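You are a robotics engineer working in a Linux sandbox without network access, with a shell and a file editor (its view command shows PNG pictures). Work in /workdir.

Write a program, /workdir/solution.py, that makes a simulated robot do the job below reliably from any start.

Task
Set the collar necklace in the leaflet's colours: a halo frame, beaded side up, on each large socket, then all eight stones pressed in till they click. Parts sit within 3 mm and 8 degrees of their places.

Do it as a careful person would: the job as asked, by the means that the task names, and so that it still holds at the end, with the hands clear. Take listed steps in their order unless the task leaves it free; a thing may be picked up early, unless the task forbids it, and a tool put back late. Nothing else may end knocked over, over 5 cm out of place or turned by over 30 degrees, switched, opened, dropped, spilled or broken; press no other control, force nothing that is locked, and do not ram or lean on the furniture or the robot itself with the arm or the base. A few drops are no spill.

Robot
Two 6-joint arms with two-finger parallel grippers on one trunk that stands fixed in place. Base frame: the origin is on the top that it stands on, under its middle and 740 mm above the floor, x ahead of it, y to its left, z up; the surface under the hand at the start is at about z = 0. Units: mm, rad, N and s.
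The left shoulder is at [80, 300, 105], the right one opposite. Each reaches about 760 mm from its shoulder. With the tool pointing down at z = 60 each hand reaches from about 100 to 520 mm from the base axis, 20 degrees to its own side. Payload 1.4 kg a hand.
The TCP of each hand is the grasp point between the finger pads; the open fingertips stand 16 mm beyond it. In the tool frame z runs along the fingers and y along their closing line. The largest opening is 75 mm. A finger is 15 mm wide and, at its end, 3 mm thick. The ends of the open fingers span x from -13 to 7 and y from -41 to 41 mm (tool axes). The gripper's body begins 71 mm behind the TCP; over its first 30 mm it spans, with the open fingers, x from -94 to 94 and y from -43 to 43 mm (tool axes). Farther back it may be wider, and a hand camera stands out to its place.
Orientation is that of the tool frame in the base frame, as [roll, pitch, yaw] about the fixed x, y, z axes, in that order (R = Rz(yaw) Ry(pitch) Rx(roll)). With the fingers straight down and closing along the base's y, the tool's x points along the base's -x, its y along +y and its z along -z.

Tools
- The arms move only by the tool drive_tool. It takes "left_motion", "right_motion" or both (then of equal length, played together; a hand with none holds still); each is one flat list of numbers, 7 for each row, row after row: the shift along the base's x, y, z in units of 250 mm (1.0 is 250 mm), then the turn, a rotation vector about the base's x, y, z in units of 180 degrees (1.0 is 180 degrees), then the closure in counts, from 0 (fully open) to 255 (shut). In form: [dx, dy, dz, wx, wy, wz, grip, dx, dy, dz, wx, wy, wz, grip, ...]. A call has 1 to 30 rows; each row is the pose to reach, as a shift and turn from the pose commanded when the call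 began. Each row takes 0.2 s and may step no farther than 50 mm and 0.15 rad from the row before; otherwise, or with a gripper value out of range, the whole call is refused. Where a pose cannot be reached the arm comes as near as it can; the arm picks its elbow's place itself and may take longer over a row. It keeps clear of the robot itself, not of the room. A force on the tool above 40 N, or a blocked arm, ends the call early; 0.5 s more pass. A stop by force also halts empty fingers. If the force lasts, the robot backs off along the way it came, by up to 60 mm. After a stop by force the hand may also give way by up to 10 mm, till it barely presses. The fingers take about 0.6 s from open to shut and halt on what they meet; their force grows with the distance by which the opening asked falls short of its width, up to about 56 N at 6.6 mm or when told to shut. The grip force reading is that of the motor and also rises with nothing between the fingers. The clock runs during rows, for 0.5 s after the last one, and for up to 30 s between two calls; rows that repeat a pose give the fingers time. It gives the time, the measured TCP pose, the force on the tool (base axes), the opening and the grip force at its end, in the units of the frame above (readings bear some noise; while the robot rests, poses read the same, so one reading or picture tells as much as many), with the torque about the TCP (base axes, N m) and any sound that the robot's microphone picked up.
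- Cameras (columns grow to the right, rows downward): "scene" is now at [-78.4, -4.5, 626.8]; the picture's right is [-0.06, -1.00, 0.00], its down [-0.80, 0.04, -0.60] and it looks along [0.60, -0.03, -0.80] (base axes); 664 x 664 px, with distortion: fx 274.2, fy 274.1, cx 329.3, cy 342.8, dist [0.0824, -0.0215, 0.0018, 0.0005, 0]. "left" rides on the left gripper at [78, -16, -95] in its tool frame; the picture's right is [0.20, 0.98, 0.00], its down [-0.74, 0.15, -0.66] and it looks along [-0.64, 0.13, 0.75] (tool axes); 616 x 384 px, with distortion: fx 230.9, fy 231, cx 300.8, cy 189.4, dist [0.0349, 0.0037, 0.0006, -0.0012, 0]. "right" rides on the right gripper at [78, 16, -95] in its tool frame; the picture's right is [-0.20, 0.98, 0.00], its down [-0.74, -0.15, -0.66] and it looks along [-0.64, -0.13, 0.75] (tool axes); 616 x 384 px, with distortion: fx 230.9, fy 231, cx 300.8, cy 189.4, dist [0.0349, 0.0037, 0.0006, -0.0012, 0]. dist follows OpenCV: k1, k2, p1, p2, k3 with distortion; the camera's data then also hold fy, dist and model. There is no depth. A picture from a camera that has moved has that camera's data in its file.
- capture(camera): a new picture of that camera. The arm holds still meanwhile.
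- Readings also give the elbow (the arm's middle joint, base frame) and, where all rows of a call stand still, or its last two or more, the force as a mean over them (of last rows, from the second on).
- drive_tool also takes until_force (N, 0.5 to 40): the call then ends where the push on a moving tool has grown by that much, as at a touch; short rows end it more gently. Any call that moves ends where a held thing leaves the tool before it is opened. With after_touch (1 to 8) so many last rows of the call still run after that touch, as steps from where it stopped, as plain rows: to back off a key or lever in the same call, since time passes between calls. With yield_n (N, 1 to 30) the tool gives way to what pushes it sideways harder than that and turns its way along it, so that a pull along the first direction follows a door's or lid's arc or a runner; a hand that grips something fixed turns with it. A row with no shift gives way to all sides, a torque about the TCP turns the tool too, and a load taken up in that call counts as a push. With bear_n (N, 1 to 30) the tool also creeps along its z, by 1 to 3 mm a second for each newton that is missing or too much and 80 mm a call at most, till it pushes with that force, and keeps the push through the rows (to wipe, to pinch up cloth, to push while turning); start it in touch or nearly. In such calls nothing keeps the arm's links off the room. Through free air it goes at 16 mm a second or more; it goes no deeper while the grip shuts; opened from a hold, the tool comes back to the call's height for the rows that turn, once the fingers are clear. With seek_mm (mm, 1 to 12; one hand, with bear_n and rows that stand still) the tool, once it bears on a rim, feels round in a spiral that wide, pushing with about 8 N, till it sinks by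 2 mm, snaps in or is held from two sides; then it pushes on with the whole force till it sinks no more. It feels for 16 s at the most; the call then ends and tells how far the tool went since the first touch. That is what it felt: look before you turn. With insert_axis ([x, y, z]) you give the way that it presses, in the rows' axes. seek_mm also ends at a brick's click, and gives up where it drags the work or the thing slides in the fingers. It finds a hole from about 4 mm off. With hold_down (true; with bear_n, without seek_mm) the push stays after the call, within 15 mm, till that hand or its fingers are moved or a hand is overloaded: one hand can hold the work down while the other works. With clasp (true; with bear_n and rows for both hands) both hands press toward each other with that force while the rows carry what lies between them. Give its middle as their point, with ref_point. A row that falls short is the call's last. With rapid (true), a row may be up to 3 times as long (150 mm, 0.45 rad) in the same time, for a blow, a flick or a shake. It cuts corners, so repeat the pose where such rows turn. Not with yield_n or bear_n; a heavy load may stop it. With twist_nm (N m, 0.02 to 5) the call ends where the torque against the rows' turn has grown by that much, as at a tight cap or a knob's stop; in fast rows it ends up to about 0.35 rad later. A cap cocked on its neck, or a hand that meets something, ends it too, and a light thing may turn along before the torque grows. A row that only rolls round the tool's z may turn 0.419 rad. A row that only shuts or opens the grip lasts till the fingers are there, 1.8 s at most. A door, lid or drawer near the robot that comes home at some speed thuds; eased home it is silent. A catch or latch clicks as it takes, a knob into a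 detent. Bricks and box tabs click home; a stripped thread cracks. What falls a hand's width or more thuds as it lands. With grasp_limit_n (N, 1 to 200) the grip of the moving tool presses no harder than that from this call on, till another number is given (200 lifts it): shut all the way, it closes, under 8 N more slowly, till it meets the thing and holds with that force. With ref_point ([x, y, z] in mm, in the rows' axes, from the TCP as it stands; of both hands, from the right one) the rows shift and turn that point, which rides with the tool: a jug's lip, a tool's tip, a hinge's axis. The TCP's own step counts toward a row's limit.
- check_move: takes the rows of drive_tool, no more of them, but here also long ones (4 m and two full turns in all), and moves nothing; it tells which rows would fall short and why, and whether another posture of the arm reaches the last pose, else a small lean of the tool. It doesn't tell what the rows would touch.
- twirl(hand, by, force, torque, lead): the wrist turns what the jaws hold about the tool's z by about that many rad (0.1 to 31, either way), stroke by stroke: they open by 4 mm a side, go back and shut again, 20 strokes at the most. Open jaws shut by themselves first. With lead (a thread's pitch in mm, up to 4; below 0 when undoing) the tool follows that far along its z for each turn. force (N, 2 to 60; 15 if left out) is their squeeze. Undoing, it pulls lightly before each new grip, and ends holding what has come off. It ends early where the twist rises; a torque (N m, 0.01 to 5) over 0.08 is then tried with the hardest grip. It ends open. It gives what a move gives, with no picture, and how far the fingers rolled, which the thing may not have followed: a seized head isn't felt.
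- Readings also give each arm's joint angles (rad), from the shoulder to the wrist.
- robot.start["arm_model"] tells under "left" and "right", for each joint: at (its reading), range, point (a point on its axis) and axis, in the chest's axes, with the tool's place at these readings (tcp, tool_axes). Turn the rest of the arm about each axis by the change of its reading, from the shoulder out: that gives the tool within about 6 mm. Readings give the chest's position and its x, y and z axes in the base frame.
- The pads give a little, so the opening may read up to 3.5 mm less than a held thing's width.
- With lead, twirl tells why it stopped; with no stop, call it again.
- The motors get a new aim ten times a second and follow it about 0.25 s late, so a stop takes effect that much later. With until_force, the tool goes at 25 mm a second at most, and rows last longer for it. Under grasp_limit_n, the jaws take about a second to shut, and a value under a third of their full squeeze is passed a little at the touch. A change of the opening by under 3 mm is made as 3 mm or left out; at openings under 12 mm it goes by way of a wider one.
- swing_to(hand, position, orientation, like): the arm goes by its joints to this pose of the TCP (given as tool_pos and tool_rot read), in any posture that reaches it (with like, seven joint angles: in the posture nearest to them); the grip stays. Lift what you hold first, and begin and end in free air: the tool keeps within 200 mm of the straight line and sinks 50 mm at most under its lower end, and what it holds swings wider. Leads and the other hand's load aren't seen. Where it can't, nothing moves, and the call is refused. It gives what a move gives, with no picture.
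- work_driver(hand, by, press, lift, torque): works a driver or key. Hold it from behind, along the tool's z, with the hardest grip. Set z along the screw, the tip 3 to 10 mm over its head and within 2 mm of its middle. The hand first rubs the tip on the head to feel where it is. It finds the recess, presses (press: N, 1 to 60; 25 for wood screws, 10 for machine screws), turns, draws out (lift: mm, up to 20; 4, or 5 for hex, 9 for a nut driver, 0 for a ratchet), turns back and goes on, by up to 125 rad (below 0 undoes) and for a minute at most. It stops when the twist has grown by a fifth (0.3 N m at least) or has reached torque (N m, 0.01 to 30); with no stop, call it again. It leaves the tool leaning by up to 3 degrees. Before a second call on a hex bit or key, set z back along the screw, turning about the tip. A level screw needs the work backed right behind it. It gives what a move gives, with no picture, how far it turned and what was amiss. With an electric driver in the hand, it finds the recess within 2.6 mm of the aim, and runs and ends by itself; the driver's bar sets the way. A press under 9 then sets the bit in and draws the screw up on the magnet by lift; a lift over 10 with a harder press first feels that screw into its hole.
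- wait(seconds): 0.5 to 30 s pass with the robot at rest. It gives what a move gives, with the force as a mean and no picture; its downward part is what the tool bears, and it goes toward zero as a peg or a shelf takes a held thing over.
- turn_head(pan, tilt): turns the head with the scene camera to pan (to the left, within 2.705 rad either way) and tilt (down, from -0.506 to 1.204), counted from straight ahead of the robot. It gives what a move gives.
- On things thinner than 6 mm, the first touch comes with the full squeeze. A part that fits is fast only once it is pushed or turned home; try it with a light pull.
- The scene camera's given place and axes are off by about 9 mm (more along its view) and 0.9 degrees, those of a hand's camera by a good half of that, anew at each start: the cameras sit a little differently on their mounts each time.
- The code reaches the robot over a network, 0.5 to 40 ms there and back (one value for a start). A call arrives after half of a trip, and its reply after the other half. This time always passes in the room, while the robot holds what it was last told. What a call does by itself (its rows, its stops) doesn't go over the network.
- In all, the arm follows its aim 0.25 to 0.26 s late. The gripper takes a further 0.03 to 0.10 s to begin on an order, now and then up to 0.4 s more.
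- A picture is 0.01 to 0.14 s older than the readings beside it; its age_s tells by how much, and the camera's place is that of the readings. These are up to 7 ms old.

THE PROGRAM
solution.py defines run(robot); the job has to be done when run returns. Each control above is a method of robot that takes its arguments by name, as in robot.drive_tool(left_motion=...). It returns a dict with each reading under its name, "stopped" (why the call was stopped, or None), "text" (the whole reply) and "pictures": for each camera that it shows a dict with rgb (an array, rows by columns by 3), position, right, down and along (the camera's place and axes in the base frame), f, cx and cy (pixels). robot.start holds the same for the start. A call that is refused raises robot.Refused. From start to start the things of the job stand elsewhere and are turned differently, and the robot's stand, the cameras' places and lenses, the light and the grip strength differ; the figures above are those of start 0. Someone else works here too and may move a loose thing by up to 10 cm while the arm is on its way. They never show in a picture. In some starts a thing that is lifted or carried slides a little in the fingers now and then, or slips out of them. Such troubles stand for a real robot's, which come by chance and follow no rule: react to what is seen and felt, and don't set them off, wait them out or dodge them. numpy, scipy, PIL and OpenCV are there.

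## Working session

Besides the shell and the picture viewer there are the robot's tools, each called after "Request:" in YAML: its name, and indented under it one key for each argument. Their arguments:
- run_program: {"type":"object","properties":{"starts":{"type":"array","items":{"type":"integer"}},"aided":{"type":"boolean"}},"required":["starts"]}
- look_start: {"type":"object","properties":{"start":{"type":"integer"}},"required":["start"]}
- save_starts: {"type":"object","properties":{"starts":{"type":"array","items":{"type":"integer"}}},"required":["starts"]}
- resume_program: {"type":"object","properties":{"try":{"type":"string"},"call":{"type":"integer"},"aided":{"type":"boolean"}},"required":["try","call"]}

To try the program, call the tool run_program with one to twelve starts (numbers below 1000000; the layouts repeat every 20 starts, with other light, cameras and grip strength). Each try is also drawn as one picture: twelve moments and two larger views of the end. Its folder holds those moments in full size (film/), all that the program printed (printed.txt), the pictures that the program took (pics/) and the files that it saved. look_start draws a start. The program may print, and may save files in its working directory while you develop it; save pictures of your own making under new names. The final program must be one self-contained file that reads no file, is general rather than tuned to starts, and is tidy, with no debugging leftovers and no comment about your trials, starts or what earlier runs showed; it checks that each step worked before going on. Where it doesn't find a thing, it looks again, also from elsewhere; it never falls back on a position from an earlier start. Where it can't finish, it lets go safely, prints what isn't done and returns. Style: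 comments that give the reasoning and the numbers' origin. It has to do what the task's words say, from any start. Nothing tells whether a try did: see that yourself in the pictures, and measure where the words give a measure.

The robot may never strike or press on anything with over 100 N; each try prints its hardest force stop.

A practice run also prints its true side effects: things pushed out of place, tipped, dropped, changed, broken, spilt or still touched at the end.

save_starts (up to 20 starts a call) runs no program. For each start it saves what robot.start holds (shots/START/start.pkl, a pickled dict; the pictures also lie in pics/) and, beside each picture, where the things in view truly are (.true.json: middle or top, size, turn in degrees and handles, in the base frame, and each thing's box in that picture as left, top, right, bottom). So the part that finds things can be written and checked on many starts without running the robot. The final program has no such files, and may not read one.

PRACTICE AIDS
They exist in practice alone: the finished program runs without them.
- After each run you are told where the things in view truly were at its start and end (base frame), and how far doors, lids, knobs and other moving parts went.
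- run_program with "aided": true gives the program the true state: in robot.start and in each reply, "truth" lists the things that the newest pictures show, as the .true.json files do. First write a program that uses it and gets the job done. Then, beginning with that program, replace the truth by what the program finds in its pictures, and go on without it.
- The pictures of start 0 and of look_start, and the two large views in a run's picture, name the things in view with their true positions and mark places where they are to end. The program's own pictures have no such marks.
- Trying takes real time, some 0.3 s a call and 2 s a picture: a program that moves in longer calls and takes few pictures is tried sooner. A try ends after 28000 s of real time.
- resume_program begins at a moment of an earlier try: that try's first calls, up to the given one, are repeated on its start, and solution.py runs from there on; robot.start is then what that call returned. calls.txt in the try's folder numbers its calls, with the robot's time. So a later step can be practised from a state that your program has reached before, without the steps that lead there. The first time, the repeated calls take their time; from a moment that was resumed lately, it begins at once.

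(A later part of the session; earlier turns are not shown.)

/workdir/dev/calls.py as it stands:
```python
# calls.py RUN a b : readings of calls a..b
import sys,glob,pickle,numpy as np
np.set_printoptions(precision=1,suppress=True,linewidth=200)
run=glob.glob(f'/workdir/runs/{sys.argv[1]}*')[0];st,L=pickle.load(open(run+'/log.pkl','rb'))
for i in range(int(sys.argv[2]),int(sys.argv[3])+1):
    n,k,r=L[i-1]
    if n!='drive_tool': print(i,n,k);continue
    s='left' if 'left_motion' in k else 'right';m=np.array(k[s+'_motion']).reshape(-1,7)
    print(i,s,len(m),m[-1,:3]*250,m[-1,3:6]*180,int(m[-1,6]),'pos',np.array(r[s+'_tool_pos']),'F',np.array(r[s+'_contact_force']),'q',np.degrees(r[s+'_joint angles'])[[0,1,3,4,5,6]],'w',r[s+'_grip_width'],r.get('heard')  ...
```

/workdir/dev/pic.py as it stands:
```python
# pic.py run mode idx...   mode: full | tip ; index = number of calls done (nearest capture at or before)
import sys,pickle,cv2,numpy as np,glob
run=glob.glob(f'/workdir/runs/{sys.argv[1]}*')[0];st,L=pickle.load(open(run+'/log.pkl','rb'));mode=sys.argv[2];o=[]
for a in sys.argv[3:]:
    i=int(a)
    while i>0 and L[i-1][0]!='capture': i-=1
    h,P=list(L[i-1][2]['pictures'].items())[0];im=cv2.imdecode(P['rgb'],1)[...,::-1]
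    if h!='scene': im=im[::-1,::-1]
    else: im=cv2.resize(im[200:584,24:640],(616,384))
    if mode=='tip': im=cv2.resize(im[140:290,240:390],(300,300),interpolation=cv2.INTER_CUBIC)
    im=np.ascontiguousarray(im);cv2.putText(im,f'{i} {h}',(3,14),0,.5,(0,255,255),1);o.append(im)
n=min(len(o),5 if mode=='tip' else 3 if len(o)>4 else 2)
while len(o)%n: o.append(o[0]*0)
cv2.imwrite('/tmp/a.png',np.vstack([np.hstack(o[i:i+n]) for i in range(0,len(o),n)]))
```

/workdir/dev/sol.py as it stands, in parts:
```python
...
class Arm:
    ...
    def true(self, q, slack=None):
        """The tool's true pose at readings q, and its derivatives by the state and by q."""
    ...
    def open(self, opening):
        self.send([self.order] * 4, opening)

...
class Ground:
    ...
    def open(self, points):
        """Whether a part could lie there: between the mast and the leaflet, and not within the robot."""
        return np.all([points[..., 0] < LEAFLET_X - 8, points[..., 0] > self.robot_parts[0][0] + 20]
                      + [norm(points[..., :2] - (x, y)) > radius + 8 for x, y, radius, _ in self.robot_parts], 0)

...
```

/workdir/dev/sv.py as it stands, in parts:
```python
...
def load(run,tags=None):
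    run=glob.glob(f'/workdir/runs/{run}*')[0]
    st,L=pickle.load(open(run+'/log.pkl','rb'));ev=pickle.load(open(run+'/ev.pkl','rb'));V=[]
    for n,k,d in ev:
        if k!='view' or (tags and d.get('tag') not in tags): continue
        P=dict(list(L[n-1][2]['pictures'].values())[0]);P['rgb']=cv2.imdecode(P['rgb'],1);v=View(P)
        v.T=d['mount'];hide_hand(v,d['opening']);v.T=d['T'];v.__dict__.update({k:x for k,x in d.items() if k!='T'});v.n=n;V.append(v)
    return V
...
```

View /tmp/a.png

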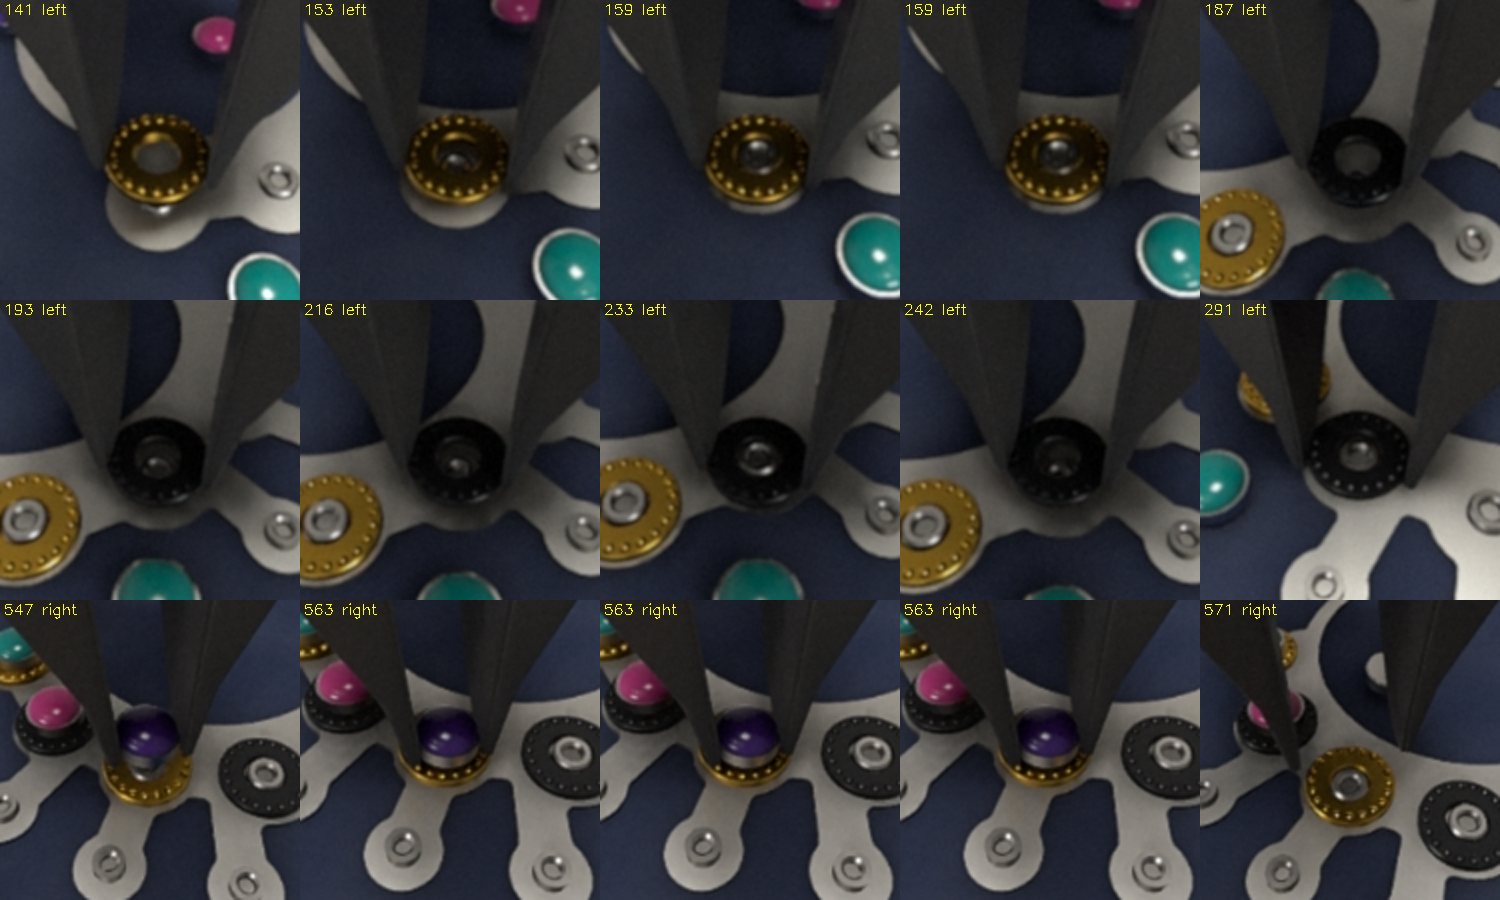

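```bash
cd /workdir && python3 dev/calls.py 016_start10 559 571; awk -F'[][]' '$2>=527 && $2<=571' runs/016_start10/notes.txt | grep -v -E "travel|frame\?" | cut -c1-170;  python3 dev/calls.py 016_start10 502 509; cat dev/moved.py; python3 dev/moved.py 016_start10 purple
```

```text
559 right 2 [0.2 0.2 1. ] [ 0.2 -0.2 -0. ] 255 pos [ 260.2 -105.3   37.6] F [1.  2.3 0.1] q [ 41.3  13.8 109.3  56.7  88.3  12.5] w 18.5  
560 right 2 [0.2 0.2 1. ] [ 0.1 -0.2 -0. ] 255 pos [ 260.1 -105.5   38.4] F [ 1.   2.  -1.6] q [ 41.2  13.7 109.3  56.7  88.3  12.5] w 18.5  
561 capture {'camera': 'right'}
562 right 5 [ -3.2  -2.7 -15.3] [-2.2  2.6  0. ] 255 pos [ 258.9 -105.9   33.7] F [-0.5 -1.4  4.7] q [ 41.3  14.7 109.3  56.7  88.3  12.5] w 18.5  
563 capture {'camera': 'right'}
564 right 3 [-2.5 -0.8 -5.2] [-0.6  0.1  0.2] 255 pos [ 258.6 -105.6   33.4] F [-2.  -1.4  6.2] q [ 41.4  14.7 109.3  56.7  88.4  12.5] w 18.5  
565 right 3 [ 3.4  4.6 11.5] [ 1.7 -1.6  0.1] 255 pos [ 258.6 -105.3   34.3] F [1.3 1.2 0.5] q [ 41.4  14.6 109.3  56.7  88.3  12.5] w 18.5  
566 right 2 [0. 0. 0.] [0. 0. 0.] 255 pos [ 258.6 -105.3   34.3] F [1.  0.8 1.1] q [ 41.4  14.6 109.3  56.7  88.3  12.5] w 18.5  
567 right 4 [0. 0. 0.] [0. 0. 0.] 156 pos [ 258.5 -105.4   34.2] F [0.4 0.2 0.6] q [ 41.4  14.6 109.3  56.8  88.3  12.5] w 29.2  
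568 right 7 [ 0.7  0.9 26.8] [ 0.7 -0.7 -0. ] 156 pos [ 257.  -106.7   54.4] F [ 0.4 -0.6 -2.7] q [ 41.5  12.7 106.9  60.9  88.3  12.4] w 29.2  
569 right 6 [2.  3.5 1.2] [ 0.9 -1.  15.4] 156 pos [ 260.4 -104.7   54.6] F [ 0.4  0.  -2.1] q [ 43.4  13.3 105.9  60.8  88.4  -0.3] w 29.2  
570 right 2 [ -0.4  -3.5 -15.4] [-1.8  0.7  0.1] 156 pos [ 261.9 -102.5   49. ] F [ 0.  -1.1  0.6] q [ 43.7  13.8 106.5  59.3  88.8  -0.3] w 29.2  
571 capture {'camera': 'right'}
[527] inspect purple large stone [83.12 44.19 16.9 ] -> ('purple large stone', array([83.38, 44.18, 16.9 ]), 0, 0.49)
[527] == handle purple large stone [83.38 44.18 16.9 ] 0.00 -> 2
[527] grip purple large stone 0.89 ('right', 30, 0)
[530] sight [-0.05 -0.19 -0.  ] 0.66 0.49
[532] steer 2 [-0.63  0.18 -1.25]
[534] sight [-0.15 -0.13 -0.  ] 0.47 0.49
[536] sight [0.01 0.07 0.  ] 0.42 0.49
[536] steer 2 [-0.11  0.17  0.43]
[537] soft 19.20
[539] gauge [-3.32 -0.5  13.62] [-2.82 -0.5  -0.  ] 0.16 w 18.50 free [-0.43  0.13  0.78] [-1.75 -6.34  0.  ] 0.31
[541] gauge [-3.47 -0.36 13.62] [-0.15  0.14  0.  ] 0.08 w 18.50 free [-0.7  -0.05  1.51] [-3.1  -7.25  0.01] 0.26
[547] gauge [-2.86 -0.58 13.62] [ 0.61 -0.22 -0.  ] 0.14 w 18.50 free [ 0.01  0.12 -0.3 ] [ 5.98 -4.68 -0.02] 0.25
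[561] steer 14 [0.19 0.19 0.71]
[563] gauge [-2.77 -0.38 13.62] [ 0.09  0.2  -0.  ] 0.33 w 18.50 free [-0.49  0.07  0.65] [-5.68  1.54  0.01] 0.41
[563] stud down 2 0 [-0.76 -0.77 -3.01]
[564] press 6 None [-52.7   -5.74  10.79] [-2.0, -1.4, 6.2] None
[571] sight [-0.34 -0.73  0.  ] -0.27 0.33
[571] !!  the purple large stone isn't where it was
502 capture {'camera': 'right'}
503 right 5 [-1.6 -1.4 -8.1] [-1.1  1.2  0. ] 255 pos [271.4 -66.7  33.2] F [-2.8 -1.3  2.1] q [ 41.3  20.5 102.   59.   88.   42.8] w 18.5  
504 capture {'camera': 'right'}
505 right 3 [-1.5 -4.  -6.7] [-1.5  0.2 -0.1] 255 pos [271.6 -66.9  32.7] F [-0.9 -0.1  6.4] q [ 41.3  20.5 102.   58.9  88.2  42.9] w 18.5  
506 right 3 [ 3.   6.1 13.8] [ 2.3 -1.4 -0.1] 255 pos [271.2 -66.6  33.7] F [-0.5  0.   0.4] q [ 41.3  20.4 101.9  59.1  88.   42.9] w 18.5  
507 right 2 [-0.2 -0.1  0. ] [-0.  0.  0.] 255 pos [271.3 -66.6  33.7] F [ 0.5 -0.6  1.2] q [ 41.3  20.4 101.9  59.1  88.   42.9] w 18.5  
508 right 4 [0. 0. 0.] [0. 0. 0.] 156 pos [271.4 -66.8  33.7] F [-0.1  0.6  0. ] q [ 41.3  20.4 101.9  59.1  88.   42.8] w 29.6  
509 right 7 [ 0.7  0.9 28.8] [ 0.8 -0.6  0. ] 156 pos [270.  -68.3  55.1] F [ 0.5  0.9 -2.1] q [41.3 19.1 98.8 64.  88.  42.8] w 29.6  
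import sys,pickle,glob,numpy as np
np.set_printoptions(precision=0,suppress=True)
run=glob.glob(f'/workdir/runs/{sys.argv[1]}*')[0];st,L=pickle.load(open(run+'/log.pkl','rb'));last=None;pos={}
for i,(n,k,r) in enumerate(L):
    for h in('left','right'):
        if h+'_motion' in k: pos=(h,np.array(r[h+'_tool_pos']),np.array(r[h+'_tool_rot'])*57.3,np.array(r[h+'_contact_force']))
    for t in r.get('truth') or []:
        if sys.argv[2] in t['name']:
            c=(t['centre'],t['tilt'])
            if last is None or c!=last[0]: print(last and last[1:],'\n ->',i+1,c,pos)
            last=c,i+1,pos
None 
 -> 1 ([400.0, -58.0, 15.0], 0) ('left', array([239., 333., 142.]), array([-180.,   26., -168.]), array([ 2., -2.,  1.]))
(536, ('right', array([396., -55.,  31.]), array([ 178.,    0., -151.]), array([1., 1., 1.]))) 
 -> 537 ([400.0, -57.0, 15.0], 5) ('right', array([395., -56.,  29.]), array([ 178.,   -0., -151.]), array([-2., -2., -0.]))
(539, ('right', array([395., -55.,  29.]), array([ 178.,   -0., -151.]), array([-1., -1.,  0.]))) 
 -> 540 ([399.0, -58.0, 39.0], 5) ('right', array([395., -57.,  53.]), array([ 178.,   -0., -151.]), array([-4., -4., -2.]))
(541, ('right', array([395., -57.,  53.]), array([ 178.,   -0., -151.]), array([-4., -4., -2.]))) 
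 -> 542 ([283.0, -97.0, 45.0], 5) ('right', array([278., -95.,  60.]), array([ 178.,    1., -151.]), array([3., 2., 0.]))
(542, ('right', array([278., -95.,  60.]), array([ 178.,    1., -151.]), array([3., 2., 0.]))) 
 -> 543 ([281.0, -98.0, 37.0], 5) ('right', array([277., -95.,  51.]), array([ 178.,   -1., -151.]), array([-0., -3.,  0.]))
(544, ('right', array([277., -95.,  51.]), array([ 178.,   -1., -151.]), array([-0., -3.,  0.]))) 
 -> 545 ([264.0, -106.0, 43.0], 5) ('right', array([ 260., -104.,   57.]), array([ 178.,    1., -151.]), array([4., 3., 0.]))
(545, ('right', array([ 260., -104.,   57.]), array([ 178.,    1., -151.]), array([4., 3., 0.]))) 
 -> 546 ([262.0, -107.0, 33.0], 5) ('right', array([ 257., -105.,   47.]), array([ 178.,   -0., -151.]), array([0., 0., 1.]))
(547, ('right', array([ 257., -105.,   47.]), array([ 178.,   -0., -151.]), array([0., 0., 1.]))) 
 -> 548 ([263.0, -106.0, 23.0], 5) ('right', array([ 259., -104.,   37.]), array([ 178.,   -1., -151.]), array([0., 1., 3.]))
(548, ('right', array([ 259., -104.,   37.]), array([ 178.,   -1., -151.]), array([0., 1., 3.]))) 
 -> 549 ([264.0, -106.0, 23.0], 5) ('right', array([ 260., -104.,   36.]), array([ 178.,   -0., -151.]), array([2., 2., 0.]))
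(550, ('right', array([ 260., -105.,   37.]), array([ 178.,   -0., -151.]), array([ 1.,  2., -0.]))) 
 -> 551 ([264.0, -106.0, 25.0], 5) ('right', array([ 260., -104.,   40.]), array([ 178.,    0., -151.]), array([2., 2., 0.]))
(554, ('right', array([ 260., -105.,   39.]), array([ 178.,    0., -151.]), array([-1.,  1.,  1.]))) 
 -> 555 ([264.0, -106.0, 24.0], 5) ('right', array([ 260., -105.,   37.]), array([ 178.,   -0., -151.]), array([-1., -1.,  0.]))
(556, ('right', array([ 260., -105.,   37.]), array([ 178.,   -0., -151.]), array([-1., -1.,  0.]))) 
 -> 557 ([264.0, -107.0, 23.0], 5) ('right', array([ 260., -105.,   38.]), array([ 178.,   -0., -151.]), array([2., 3., 0.]))
(559, ('right', array([ 260., -105.,   38.]), array([ 178.,   -0., -151.]), array([1., 2., 0.]))) 
 -> 560 ([264.0, -106.0, 24.0], 5) ('right', array([ 260., -106.,   38.]), array([ 178.,   -0., -151.]), array([ 1.,  2., -2.]))
(561, ('right', array([ 260., -106.,   38.]), array([ 178.,   -0., -151.]), array([ 1.,  2., -2.]))) 
 -> 562 ([263.0, -108.0, 20.0], 5) ('right', array([ 259., -106.,   34.]), array([ 179.,   -1., -151.]), array([-0., -1.,  5.]))
(566, ('right', array([ 259., -105.,   34.]), array([ 178.,   -1., -151.]), array([1., 1., 1.]))) 
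 -> 567 ([315.0, -93.0, 14.0], 173) ('right', array([ 258., -105.,   34.]), array([ 178.,   -1., -151.]), array([0., 0., 1.]))
(612, ('left', array([308., -92.,  34.]), array([-178.,   38.,  105.]), array([-0.,  0.,  2.]))) 
 -> 613 ([316.0, -93.0, 14.0], 171) ('left', array([308., -92.,  34.]), array([-178.,   38.,  105.]), array([0., 1., 2.]))
(615, ('left', array([308., -92.,  34.]), array([-178.,   38.,  105.]), array([0., 1., 1.]))) 
 -> 616 ([316.0, -93.0, 36.0], 171) ('left', array([309., -91.,  56.]), array([-178.,   38.,  105.]), array([-0., -0., -3.]))
(617, ('left', array([309., -91.,  56.]), array([-178.,   38.,  105.]), array([-0., -0., -3.]))) 
 -> 618 ([264.0, -11.0, 44.0], 100) ('left', array([271.,  -9.,  62.]), array([-176.,  -39., -151.]), array([ 3., -2., -1.]))
(618, ('left', array([271.,  -9.,  62.]), array([-176.,  -39., -151.]), array([ 3., -2., -1.]))) 
 -> 619 ([262.0, -11.0, 28.0], 100) ('left', array([267.,  -9.,  46.]), array([-177.,  -39., -151.]), array([ 3., -1.,  2.]))
(620, ('left', array([267.,  -9.,  46.]), array([-177.,  -39., -151.]), array([ 3., -1.,  2.]))) 
 -> 621 ([261.0, -10.0, 22.0], 100) ('left', array([265.,  -9.,  39.]), array([-177.,  -39., -150.]), array([1., 1., 2.]))
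(622, ('left', array([265.,  -9.,  39.]), array([-177.,  -39., -150.]), array([1., 1., 2.]))) 
 -> 623 ([259.0, -10.0, 18.0], 100) ('left', array([263.,  -9.,  35.]), array([-178.,  -39., -150.]), array([0., 0., 2.]))
(625, ('left', array([263.,  -9.,  36.]), array([-178.,  -39., -150.]), array([-2.,  2.,  0.]))) 
 -> 626 ([250.0, -15.0, 14.0], 171) ('left', array([263.,  -9.,  36.]), array([-178.,  -39., -150.]), array([-0.,  1.,  0.]))
(679, ('left', array([232., -23.,  26.]), array([-180.,   38., -149.]), array([ 1., -0.,  2.]))) 
 -> 680 ([250.0, -16.0, 14.0], 171) ('left', array([232., -22.,  25.]), array([-180.,   38., -149.]), array([-0.,  1.,  2.]))
(682, ('left', array([232., -22.,  25.]), array([-180.,   38., -149.]), array([0., 1., 2.]))) 
 -> 683 ([250.0, -17.0, 37.0], 171) ('left', array([232., -23.,  49.]), array([-179.,   38., -149.]), array([-0.,  2., -2.]))
(684, ('left', array([232., -23.,  49.]), array([-179.,   38., -149.]), array([-0.,  2., -2.]))) 
 -> 685 ([260.0, -22.0, 39.0], 94) ('left', array([266., -19.,  61.]), array([-177.,  -38., -150.]), array([ 6., -4., -0.]))
(685, ('left', array([266., -19.,  61.]), array([-177.,  -38., -150.]), array([ 6., -4., -0.]))) 
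 -> 686 ([260.0, -23.0, 24.0], 94) ('left', array([266., -20.,  44.]), array([-177.,  -39., -150.]), array([ 0., -0.,  1.]))
(687, ('left', array([266., -20.,  44.]), array([-177.,  -39., -150.]), array([ 0., -0.,  1.]))) 
 -> 688 ([258.0, -21.0, 19.0], 94) ('left', array([264., -19.,  40.]), array([-177.,  -39., -151.]), array([ 7., -4., -1.]))
(689, ('left', array([264., -19.,  40.]), array([-177.,  -39., -151.]), array([ 7., -4., -1.]))) 
 -> 690 ([258.0, -21.0, 18.0], 94) ('left', array([263., -20.,  38.]), array([-177.,  -39., -151.]), array([-2.,  2.,  2.]))
(692, ('left', array([263., -20.,  38.]), array([-177.,  -39., -151.]), array([-3.,  2.,  0.]))) 
 -> 693 ([259.0, -21.0, 18.0], 90) ('left', array([263., -20.,  38.]), array([-177.,  -39., -151.]), array([-3.,  1.,  0.]))
(715, ('left', array([241., -28.,  29.]), array([-180.,   38., -149.]), array([0., 2., 1.]))) 
 -> 716 ([258.0, -21.0, 18.0], 90) ('left', array([241., -27.,  27.]), array([ 180.,   39., -149.]), array([-0.,  2.,  0.]))
(718, ('left', array([241., -27.,  27.]), array([ 180.,   39., -149.]), array([1., 1., 1.]))) 
 -> 719 ([258.0, -21.0, 38.0], 90) ('left', array([241., -27.,  48.]), array([ 180.,   39., -149.]), array([ 0., -0., -2.]))
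(720, ('left', array([241., -27.,  48.]), array([ 180.,   39., -149.]), array([ 0., -0., -2.]))) 
 -> 721 ([260.0, -13.0, 42.0], 12) ('left', array([264., -11.,  62.]), array([-177.,  -39., -150.]), array([ 3., -2., -0.]))
(721, ('left', array([264., -11.,  62.]), array([-177.,  -39., -150.]), array([ 3., -2., -0.]))) 
 -> 722 ([260.0, -11.0, 24.0], 12) ('left', array([264., -10.,  43.]), array([-177.,  -39., -150.]), array([ 0., -0.,  1.]))
(723, ('left', array([264., -10.,  43.]), array([-177.,  -39., -150.]), array([ 0., -0.,  1.]))) 
 -> 724 ([258.0, -10.0, 16.0], 12) ('left', array([263.,  -9.,  34.]), array([-177.,  -39., -150.]), array([-1., -0.,  1.]))
(725, ('left', array([263.,  -9.,  34.]), array([-177.,  -39., -150.]), array([-1., -0.,  1.]))) 
 -> 726 ([258.0, -11.0, 15.0], 12) ('left', array([263.,  -9.,  33.]), array([-177.,  -39., -150.]), array([-1.,  0.,  2.]))
(727, ('left', array([263.,  -9.,  33.]), array([-177.,  -39., -150.]), array([-1.,  0.,  2.]))) 
 -> 728 ([258.0, -10.0, 15.0], 12) ('left', array([263.,  -9.,  33.]), array([-177.,  -39., -150.]), array([-3.,  1.,  1.]))
(728, ('left', array([263.,  -9.,  33.]), array([-177.,  -39., -150.]), array([-3.,  1.,  1.]))) 
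 -> 729 ([260.0, -10.0, 15.0], 0) ('left', array([264., -10.,  33.]), array([-176.,  -39., -150.]), array([ 0., -1.,  2.]))
(754, ('right', array([256.,  -6.,  34.]), array([178.,  -1., 164.]), array([ 2.,  2., -1.]))) 
 -> 755 ([260.0, -9.0, 16.0], 6) ('right', array([256.,  -5.,  35.]), array([178.,  -1., 164.]), array([2., 3., 1.]))
(757, ('right', array([256.,  -6.,  35.]), array([178.,  -1., 164.]), array([ 1.,  1., -0.]))) 
 -> 758 ([260.0, -9.0, 38.0], 6) ('right', array([256.,  -6.,  57.]), array([178.,  -1., 164.]), array([-0.,  0., -3.]))
(759, ('right', array([256.,  -6.,  57.]), array([178.,  -1., 164.]), array([-0.,  0., -3.]))) 
 -> 760 ([277.0, -87.0, 42.0], 6) ('right', array([274., -86.,  59.]), array([ 179.,    1., -122.]), array([2., 4., 0.]))
(760, ('right', array([274., -86.,  59.]), array([ 179.,    1., -122.]), array([2., 4., 0.]))) 
 -> 761 ([275.0, -88.0, 33.0], 6) ('right', array([271., -87.,  50.]), array([ 178.,    1., -121.]), array([-2., -3.,  0.]))
(762, ('right', array([271., -87.,  50.]), array([ 178.,    1., -121.]), array([-2., -3.,  0.]))) 
 -> 763 ([263.0, -106.0, 40.0], 6) ('right', array([ 260., -105.,   57.]), array([ 178.,    1., -121.]), array([2., 4., 1.]))
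(763, ('right', array([ 260., -105.,   57.]), array([ 178.,    1., -121.]), array([2., 4., 1.]))) 
 -> 764 ([263.0, -107.0, 31.0], 6) ('right', array([ 260., -106.,   48.]), array([ 179.,    1., -121.]), array([-0.,  1.,  2.]))
(765, ('right', array([ 260., -106.,   48.]), array([ 179.,    1., -121.]), array([-0.,  1.,  2.]))) 
 -> 766 ([264.0, -108.0, 22.0], 6) ('right', array([ 261., -107.,   38.]), array([ 178.,    1., -121.]), array([0., 1., 2.]))
(766, ('right', array([ 261., -107.,   38.]), array([ 178.,    1., -121.]), array([0., 1., 2.]))) 
 -> 767 ([265.0, -107.0, 22.0], 6) ('right', array([ 262., -106.,   38.]), array([ 178.,    1., -121.]), array([2., 3., 1.]))
(768, ('right', array([ 262., -106.,   38.]), array([ 178.,    1., -121.]), array([2., 3., 1.]))) 
 -> 769 ([266.0, -107.0, 23.0], 5) ('right', array([ 262., -105.,   39.]), array([ 179.,    1., -121.]), array([ 2.,  1., -0.]))
(770, ('right', array([ 261., -105.,   39.]), array([ 179.,    1., -121.]), array([2., 3., 0.]))) 
 -> 771 ([265.0, -107.0, 23.0], 5) ('right', array([ 261., -105.,   39.]), array([ 179.,    1., -121.]), array([ 3.,  1., -1.]))
(772, ('right', array([ 261., -105.,   39.]), array([ 179.,    1., -121.]), array([ 3.,  1., -1.]))) 
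 -> 773 ([265.0, -106.0, 23.0], 5) ('right', array([ 260., -104.,   39.]), array([ 179.,    1., -121.]), array([2., 1., 0.]))
(774, ('right', array([ 260., -104.,   39.]), array([ 179.,    1., -121.]), array([2., 1., 0.]))) 
 -> 775 ([264.0, -107.0, 19.0], 6) ('right', array([ 260., -105.,   34.]), array([ 178.,    1., -121.]), array([ 1., -0.,  5.]))
(779, ('right', array([ 261., -105.,   35.]), array([ 179.,    1., -121.]), array([1., 0., 3.]))) 
 -> 780 ([264.0, -107.0, 18.0], 0) ('right', array([ 260., -105.,   35.]), array([ 178.,    1., -121.]), array([1., 0., 1.]))
(791, ('right', array([ 263., -104.,   41.]), array([ 179.,   -1., -152.]), array([-1.,  1., 11.]))) 
 -> 792 ([264.0, -107.0, 17.0], 0) ('right', array([ 263., -104.,   39.]), array([ 179.,   -1., -152.]), array([-0.,  0., 16.]))
(899, ('right', array([ 297., -171.,   38.]), array([178.,   3., 179.]), array([ 3.,  2., -0.]))) 
 -> 900 ([265.0, -107.0, 17.0], 0) ('right', array([ 295., -171.,   34.]), array([179.,   2., 179.]), array([-2., -2.,  4.]))
(992, ('right', array([232., -66.,  39.]), array([ 178.,   -1., -136.]), array([-1.,  1., -1.]))) 
 -> 993 ([265.0, -106.0, 17.0], 0) ('right', array([232., -65.,  34.]), array([ 178.,   -1., -136.]), array([-1., -3.,  5.]))
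(1007, ('right', array([233., -64.,  41.]), array([ 178.,   -1., -152.]), array([-2., -2.,  3.]))) 
 -> 1008 ([264.0, -106.0, 17.0], 0) ('right', array([234., -64.,  40.]), array([ 178.,   -1., -152.]), array([ 0.,  1., 13.]))
```

```bash
cd /workdir && grep -h -E "leaflet|\['gold" runs/01[56]_*/notes.txt | cut -c1-330; grep -E "stock" runs/016_start18/notes.txt | cut -c1-520 | head -3; python3 dev/pic.py 016_start18 full $(grep -h -E "leaflet" runs/016_start18/notes.txt | sed 's/\[\([0-9]*\)\].*/\1/')
```

```text
[61] leaflet [  90.5  -134.75    0.  ] 0.20 0.55 [-0.97 -0.03  1.06  0.67  0.38  0.91  1.05  0.66 -0.97 -0.03  0.   -0.03  0.95  0.1   0.01 -0.04] [ 0.08 -0.22  0.02  0.02  0.1  -0.15  0.04  0.02  0.08 -0.21]
[61] (['gold', 'black', 'gold', 'black', 'gold'], ['teal', 'pink', 'purple', 'pink', 'teal', 'white', 'red', 'white'])
[70] leaflet [  90.5 -135.5    0. ] 0.21 0.55 [-0.99 -0.03  1.04  0.64  0.38  0.9   1.07  0.66 -0.98 -0.03  0.01 -0.04  0.94  0.06  0.   -0.04] [ 0.09 -0.21  0.04  0.01  0.11 -0.18  0.05  0.02  0.07 -0.22]
[70] (['gold', 'black', 'gold', 'black', 'gold'], ['teal', 'pink', 'purple', 'pink', 'teal', 'white', 'red', 'white'])
[69] leaflet [  90.5 -135.5    0. ] 0.20 0.55 [-1.02 -0.03  1.05  0.66  0.39  0.91  1.06  0.66 -1.   -0.04 -0.   -0.03  0.97  0.08  0.02 -0.02] [ 0.09 -0.22  0.02  0.02  0.13 -0.16  0.02 -0.01  0.1  -0.24]
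[69] (['gold', 'black', 'gold', 'black', 'gold'], ['teal', 'pink', 'purple', 'pink', 'teal', 'white', 'red', 'white'])
[71] leaflet [  90.5  -134.75    0.  ] 0.19 0.55 [-0.9  -0.09  0.92  0.57  0.44  0.86  1.02  0.61 -0.9  -0.11 -0.05 -0.08  1.06 -0.02 -0.04 -0.08] [ 0.17 -0.35  0.06 -0.06  0.18 -0.28  0.08 -0.09  0.16 -0.38]
[73] leaflet [  90.5  -134.75    0.  ] 0.16 0.55 [-0.83 -0.19  0.94  0.48  0.56  0.77  0.99  0.48 -0.78 -0.16  0.   -0.14  1.1  -0.14  0.01 -0.18] [ 0.23 -0.42  0.15 -0.15  0.27 -0.42  0.16 -0.17  0.23 -0.43]
[75] leaflet [  90.5  -134.75    0.  ] 0.18 0.55 [-0.86 -0.19  1.1   0.53  0.56  0.78  0.94  0.48 -0.81 -0.19 -0.   -0.16  1.1  -0.11  0.   -0.14] [ 0.25 -0.46  0.19 -0.12  0.27 -0.4   0.17 -0.15  0.22 -0.44]
[77] leaflet [  90.5  -134.75    0.  ] 0.18 0.55 [-0.82 -0.15  0.98  0.51  0.55  0.79  1.15  0.57 -0.79 -0.17  0.01 -0.12  1.06 -0.08  0.07 -0.12] [ 0.22 -0.39  0.17 -0.11  0.28 -0.34  0.14 -0.1   0.23 -0.4 ]
[77] (['gold', 'gold', 'gold', 'gold', 'gold'], ['teal', 'pink', 'purple', 'pink', 'teal', 'white', 'red', 'white'])
[61] leaflet [  90.5  -134.75    0.  ] 0.20 0.55 [-1.   -0.03  1.07  0.67  0.39  0.9   1.05  0.65 -0.96 -0.04 -0.01 -0.04  0.92  0.07 -0.   -0.04] [ 0.07 -0.2   0.03  0.02  0.12 -0.15  0.03  0.    0.08 -0.2 ]
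[61] (['gold', 'black', 'gold', 'black', 'gold'], ['teal', 'pink', 'purple', 'pink', 'teal', 'white', 'red', 'white'])
[68] stock gold frame[ 20. 136.  18.]3 black frame[ 20. 191.  18.]1 gold frame[-36. 191.  18.]5 black frame[  20. -135.   18.]1 gold frame[  21. -192.   19.]1 pink large stone[106. -73.  17.]0 pink large stone[-153.  209.   12.]43 teal large stone[-61.  34.  19.]28 teal large stone[ 61. -45.  18.]33 purple large stone[25. 50. 16.]25 overturned mini stone[85. 49. 11.]172 red mini stone[-205. -184.    9.]0 overturned mini stone[-49. 283.   4.]173
[251] stock gold frame[ 20. 136.  18.]3 black frame[ 20. 191.  18.]1 gold frame[-36. 191.  18.]5 black frame[  20. -135.   18.]1 gold frame[  21. -192.   19.]1 pink large stone[106. -73.  17.]0 pink large stone[-153.  209.   12.]43 teal large stone[ 61. -45.  18.]33 purple large stone[25. 50. 16.]25 overturned mini stone[-49. 283.   4.]173 teal large stone[-71. -92.  17.]0 overturned mini stone[-118.  -85.   11.]171
[305] stock gold frame[ 20. 135.  18.]4 black frame[ 20. 191.  18.]1 gold frame[-36. 192.  18.]4 black frame[  20. -135.   18.]1 gold frame[  20. -191.   18.]2 pink large stone[-154.  208.   12.]43 teal large stone[ 60. -44.  17.]32 purple large stone[25. 50. 17.]28 teal large stone[-71. -92.  17.]0 pink large stone[117.   2.  17.]0 red mini stone[-206. -185.    9.]0 overturned mini stone[-118.  -85.   11.]175 overturned mini stone[-49. 283.   3.]175
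```

View /tmp/a.png

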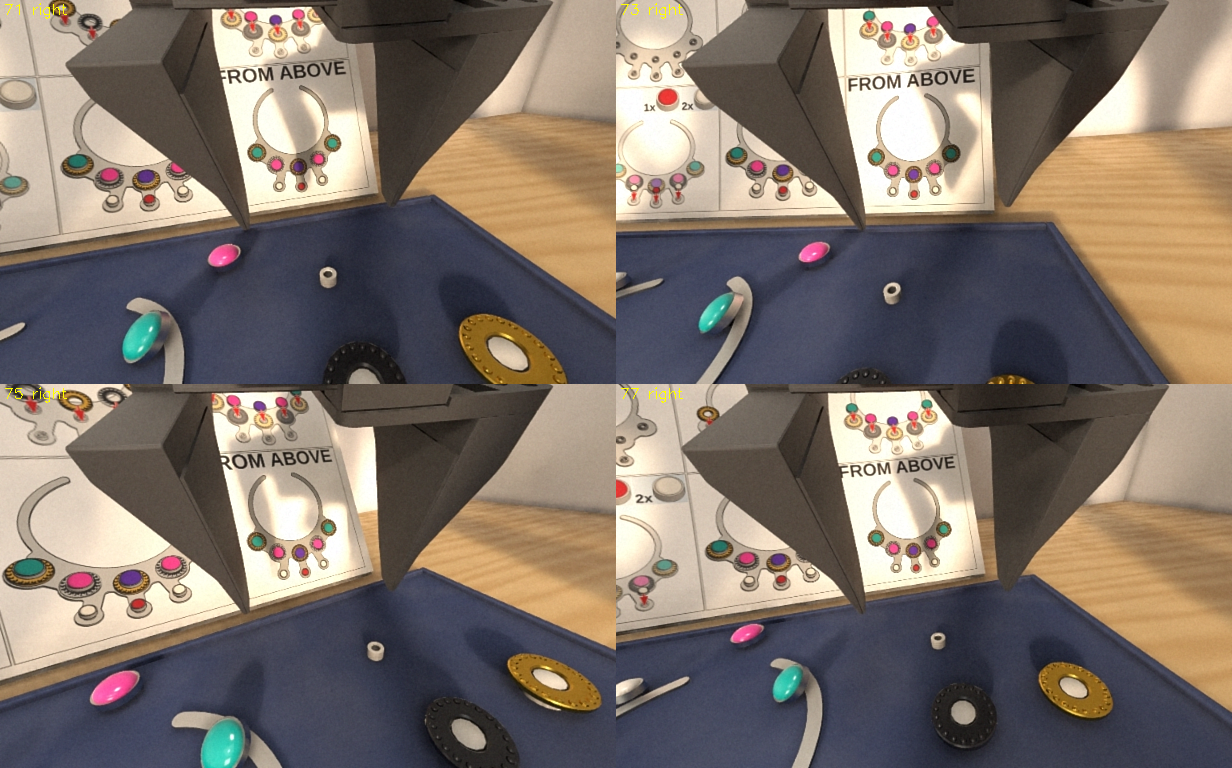

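```bash
cd /workdir && cat > dev/tr.py <<'E'
# tr.py RUN name a b : truth changes of a thing, compact
import sys,pickle,glob
run=glob.glob(f'/workdir/runs/{sys.argv[1]}*')[0];st,L=pickle.load(open(run+'/log.pkl','rb'));last=None;out=[]
for i,(n,k,r) in enumerate(L):
    if not int(sys.argv[3])<=i+1<=int(sys.argv[4]): continue
    c=[(tuple(int(x) for x in t['centre']),t['tilt']) for t in r.get('truth') or [] if sys.argv[2] in t['name']]
    new=[x for x in c if x not in (last or [])]
    if new: out.append(f'{i+1}:'+' '.join(f'{x[0]}{x[1]}°'.replace(' ','') for x in new))
    last=(last or [])[-6:]+new
print(' | '.join(out))
E
awk -F'[][]' '$2>=630 && $2<=734' runs/016_start18/notes.txt | grep -v -E "travel|frame\?|pale|candidate" | cut -c1-150; python3 dev/tr.py 016_start18 teal 625 735; python3 dev/tr.py 016_start18 white 982 1200; python3 dev/pic.py 016_start18 tip 634 638 641 644 647 667 672 704 712 716 719 721 724 727 734
```

```text
[630] inspect teal large stone [ 59.88 -44.45  16.81] -> ('teal large stone', array([ 60.07, -44.62,  16.39]), 23, 0.68)
[630] == handle teal large stone [ 60.07 -44.62  16.39] 22.80 -> 0
[630] grip teal large stone 1.27 ('right', 120, 0)
[634] sight [-0.41  0.46  0.  ] 0.19 0.68
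[636] steer 2 [ 0.48 -0.54 -0.32]
[638] sight [ 0.13 -0.01  0.  ] 0.12 0.68
[647] sight [-0.07 -0.28 -0.  ] 0.04 0.68
[647] !!  the teal large stone isn't where it was
[657] stock teal large stone[-71. -92.  17.]0 red mini stone[-206. -185.    9.]0 white mini stone[ -11. -162.   15.]89 black frame[ 21. 191.  17.]3 pi
[663] inspect teal large stone [ 59.67 -44.12  16.48] -> ('teal large stone', array([ 59.99, -44.43,  16.54]), 24, 0.51)
[663] == handle teal large stone [ 59.99 -44.43  16.54] 24.45 -> 0
[663] grip teal large stone 1.58 ('right', 120, 0)
[667] sight [-0.31 -0.22 -0.  ] 0.21 0.51
[670] steer 3 [ 0.   -0.29 -2.22]
[672] sight [0.19 0.42 0.  ] 0.02 0.51
[672] !!  the teal large stone isn't where it was
[694] inspect purple large stone [24.7  51.06 16.55] -> ('purple large stone', array([25.67, 49.87, 16.03]), 20, 0.36)
[694] stock teal large stone[-71. -92.  17.]0 red mini stone[-206. -185.    9.]0 white mini stone[ -11. -162.   15.]89 black frame[ 21. 191.  17.]3 pi
[700] inspect teal large stone [ 59.71 -44.28  16.75] -> ('teal large stone', array([ 59.92, -44.53,  16.67]), 26, 0.59)
[700] == handle teal large stone [ 59.92 -44.53  16.67] 26.28 -> 0
[700] grip teal large stone 1.39 ('right', 120, 0)
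[703] sight [-0.4   0.44  0.  ] 0.17 0.59
[706] steer 3 [ 0.91  0.31 -0.47]
[708] sight [ 0.52 -0.43 -0.  ] 0.06 0.59
[710] sight [ 0.1  -0.07  0.  ] 0.11 0.59
[710] steer 2 [ 0.6  -1.05 -0.19]
[711] soft 19.40
[713] gauge [-1.12 -0.12 13.74] [-0.79 -0.12 -0.  ] 0.09 w 18.40 free [-0.23  0.42  0.2 ] [-3.62  0.01  1.78] 0.15
[715] gauge [-1.26 -0.43 13.74] [-0.15 -0.3   0.  ] 0.16 w 18.40 free [ 0.21 -0.28  0.34] [-0.11  3.07  0.06] 0.21
[715] down [-60. 100.   8.] 3.48 -26.17 0.00
[719] gauge [-0.99 -0.51 13.74] [ 0.27 -0.08  0.  ] 0.20 w 18.40 free [-0.44 -0.11  1.04] [-2.08  2.3   1.02] 0.25
[722] steer 3 [0.59 0.67 1.26]
[724] touch [-0.77 -0.97 -0.63]
[734] inspect teal large stone [-61.    98.98  16.71] -> ('teal large stone', array([-60.46, 100.  ,  12.58]), 175, 0.62)
[734] == handle teal large stone [-60.46 100.    12.58] 174.90 -> 0
[734] grip teal large stone 29.03 ('right', -45, 42)
625:(427,-97,15)24° (297,-144,15)0° | 711:(427,-98,16)24° | 712:(426,-98,15)24° | 714:(426,-98,40)24° | 716:(318,33,39)5° | 717:(306,49,40)3° | 718:(306,48,20)4° | 720:(306,48,18)4° (297,-144,15)0° | 721:(306,48,16)4° | 723:(306,48,15)3° | 726:(307,48,15)0°
982:(259,30,15)90° (356,-217,15)90° | 1016:(259,30,35)91° | 1018:(269,28,42)17° | 1019:(269,29,20)16° | 1021:(269,30,16)16° | 1023:(269,30,15)16° | 1026:(269,32,13)34° | 1028:(356,-217,15)90° | 1082:(269,32,14)32° | 1085:(269,33,36)32° | 1087:(256,26,40)15° | 1088:(257,27,21)14° | 1090:(258,27,16)14° | 1092:(257,28,14)14° | 1094:(356,-217,15)90° | 1095:(256,29,13)35° | 1115:(256,29,14)34° | 1116:(257,29,14)34° | 1118:(256,30,39)34° | 1120:(259,29,42)3° | 1121:(258,28,22)3° | 1123:(258,28,16)2° (356,-217,15)90° | 1125:(257,28,14)2° | 1127:(257,27,14)2° | 1128:(257,27,14)0° | 1172:(255,27,14)2° | 1173:(253,27,14)2° | 1175:(253,28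,39)2° | 1177:(297,-141,46)78° (356,-217,15)90° | 1178:(297,-144,46)79° | 1179:(297,-148,22)79° | 1181:(296,-147,17)79° | 1183:(296,-147,16)79° | 1185:(296,-146,16)79° | 1186:(296,-148,15)90° | 1188:(356,-217,15)90°
```

View /tmp/a.png

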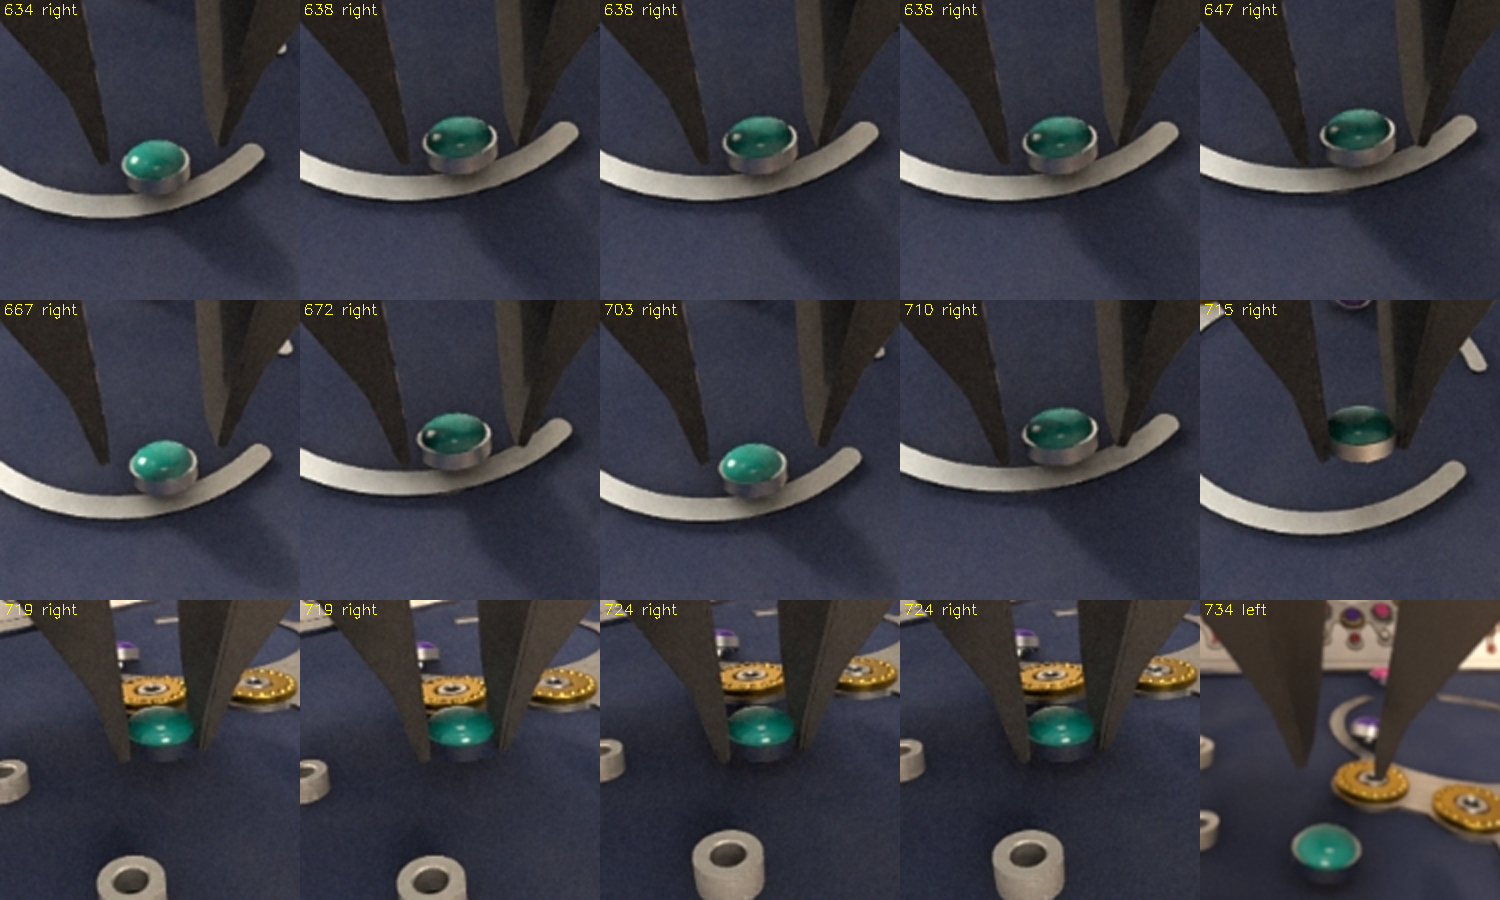

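```bash
cd /workdir && ls shots | tr '\n' ' '; echo; python3 - <<'E'
import json,glob,pickle
for s in range(20):
    seen={}
    for d in glob.glob('shots/*'):
        if int(d.split('/')[1])%20!=s: continue
        for f in glob.glob(d+'/**/*.true.json',recursive=True):
            J=json.load(open(f));J=J if isinstance(J,list) else J.get('things',J)
            for t in J:
                if 'snap' in t['name']: seen[(t['name'].split()[0],t.get('tilt'))]=1
    print(s,[k for k in seen if k[1]])
E
python3 dev/tr.py 016_start18 white 1 500; python3 dev/tr.py 016_start16 mini 1 300
```

```text
0 1 10 11 12 13 14 15 16 17 18 19 2 3 4 5 6 7 8 9 
0 [('teal', 31)]
1 [('pink', 37)]
2 [('pink', 33), ('red', 4)]
3 [('teal', 5), ('pink', 7)]
4 [('teal', 27), ('teal', 51)]
5 [('pink', 6)]
6 [('purple', 25)]
7 [('teal', 4)]
8 []
9 []
10 [('white', 35), ('white', 54)]
11 []
12 [('white', 35)]
13 []
14 [('pink', 4)]
15 [('teal', 3), ('pink', 160)]
16 [('white', 171), ('red', 171)]
17 [('pink', 9), ('white', 29), ('red', 35)]
18 [('teal', 31), ('purple', 23), ('pink', 51), ('teal', 23)]
19 [('pink', 44), ('pink', 24)]
1:(318,230,6)0° | 5:(451,-4,14)0° | 150:(451,-5,14)1° | 151:(452,-5,14)1° | 153:(450,-6,35)1° | 155:(268,-136,41)85° | 156:(269,-135,30)85° | 158:(318,230,6)0° (269,-134,31)86° | 159:(269,-134,33)87° | 160:(270,-133,35)88° | 161:(270,-132,37)89° | 162:(271,-131,39)90° | 163:(271,-131,41)91° | 164:(271,-130,43)93° | 165:(318,230,6)0° (272,-128,47)95° | 166:(271,-131,51)97° | 167:(270,-130,50)96° | 168:(254,-142,32)83° | 169:(256,-143,29)85° | 172:(256,-143,30)85° | 173:(257,-142,31)86° | 174:(318,230,6)0° (258,-142,33)87° | 176:(258,-142,34)87° | 177:(258,-141,34)88° | 178:(258,-141,36)89° | 179:(259,-140,38)90° | 180:(261,-139,40)92° | 181:(260,-142,45)94° | 182:(318,230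,6)0° | 183:(249,-136,13)171° | 185:(249,-136,14)171° | 331:(249,-136,14)172° | 334:(249,-136,39)172° | 336:(357,-215,43)100° | 337:(358,-215,22)100° | 339:(318,230,6)0° (357,-215,16)100° | 341:(357,-216,15)100° | 344:(356,-217,15)90° | 455:(317,230,6)3° | 458:(315,230,39)2° | 460:(250,11,39)79° | 461:(252,7,28)79° | 463:(253,7,27)79° | 464:(253,7,27)78° | 465:(253,6,26)78° | 466:(253,7,25)77° (356,-217,15)90° | 467:(252,7,25)77° | 468:(252,7,25)76° | 469:(252,7,24)76° | 473:(252,7,24)75° | 474:(251,8,24)75° | 476:(252,7,26)76° | 477:(252,7,27)76° | 478:(252,8,29)77° (356,-217,15)90° | 479:(252,8,32)78° | 480:(253,8,35)80° | 481:(254,8,38)81° | 482:(254,8,40)82° | 483:(255,8,44)84° | 484:(255,10,49)87° | 485:(256,9,48)86° | 486:(258,30,27)72° (356,-217,15)90° | 487:(259,28,23)73° | 489:(259,29,18)73° | 491:(258,29,15)74° | 494:(259,30,15)90°
1:(260,-117,14)171° (305,-31,14)171° (495,-117,14)0° | 124:(305,-32,14)171° | 127:(304,-34,38)171° | 129:(374,-156,38)90° | 130:(377,-158,38)89° | 131:(376,-162,25)88° | 132:(260,-117,14)171° | 133:(376,-162,24)88° | 134:(495,-117,14)0° | 135:(375,-162,24)88° | 136:(376,-161,24)88° | 137:(376,-161,25)88° | 140:(376,-161,26)87° | 142:(260,-117,14)171° (377,-160,27)87° | 143:(378,-158,29)86° | 144:(380,-156,31)85° (495,-117,14)0° | 145:(381,-153,35)83° | 146:(382,-152,38)82° | 147:(383,-149,41)81° | 148:(260,-117,14)171° (381,-151,46)79° | 149:(383,-149,45)79° | 150:(376,-159,28)90° | 151:(378,-159,22)89° (495,-117,14)0° | 153:(377,-159,22)90° | 154:(377,-159,22)89° | 155:(260,-117,14)171° | 156:(378,-158,24)89° | 157:(378,-158,25)89° | 158:(377,-158,25)89° | 159:(377,-158,26)89° | 160:(378,-158,27)89° (495,-117,14)0° | 161:(378,-156,30)87° | 162:(260,-117,14)171° (379,-156,32)87° | 163:(379,-155,35)85° | 164:(379,-153,39)84° | 165:(380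,-151,42)83° | 166:(378,-154,46)81° | 167:(378,-153,44)81° (495,-117,14)0° | 168:(386,-160,14)171° | 169:(260,-117,14)171° | 232:(263,-115,15)118° | 233:(263,-114,15)118° | 235:(263,-115,41)118° | 237:(307,-234,41)98° | 238:(310,-241,42)94° | 239:(306,-244,17)92° (495,-117,14)0° | 240:(386,-160,14)171° | 241:(306,-244,15)92° | 243:(306,-245,15)92° | 252:(307,-246,15)92° | 255:(307,-246,15)90° | 287:(307,-246,14)90° | 289:(495,-117,14)0° | 291:(386,-160,14)171°
```

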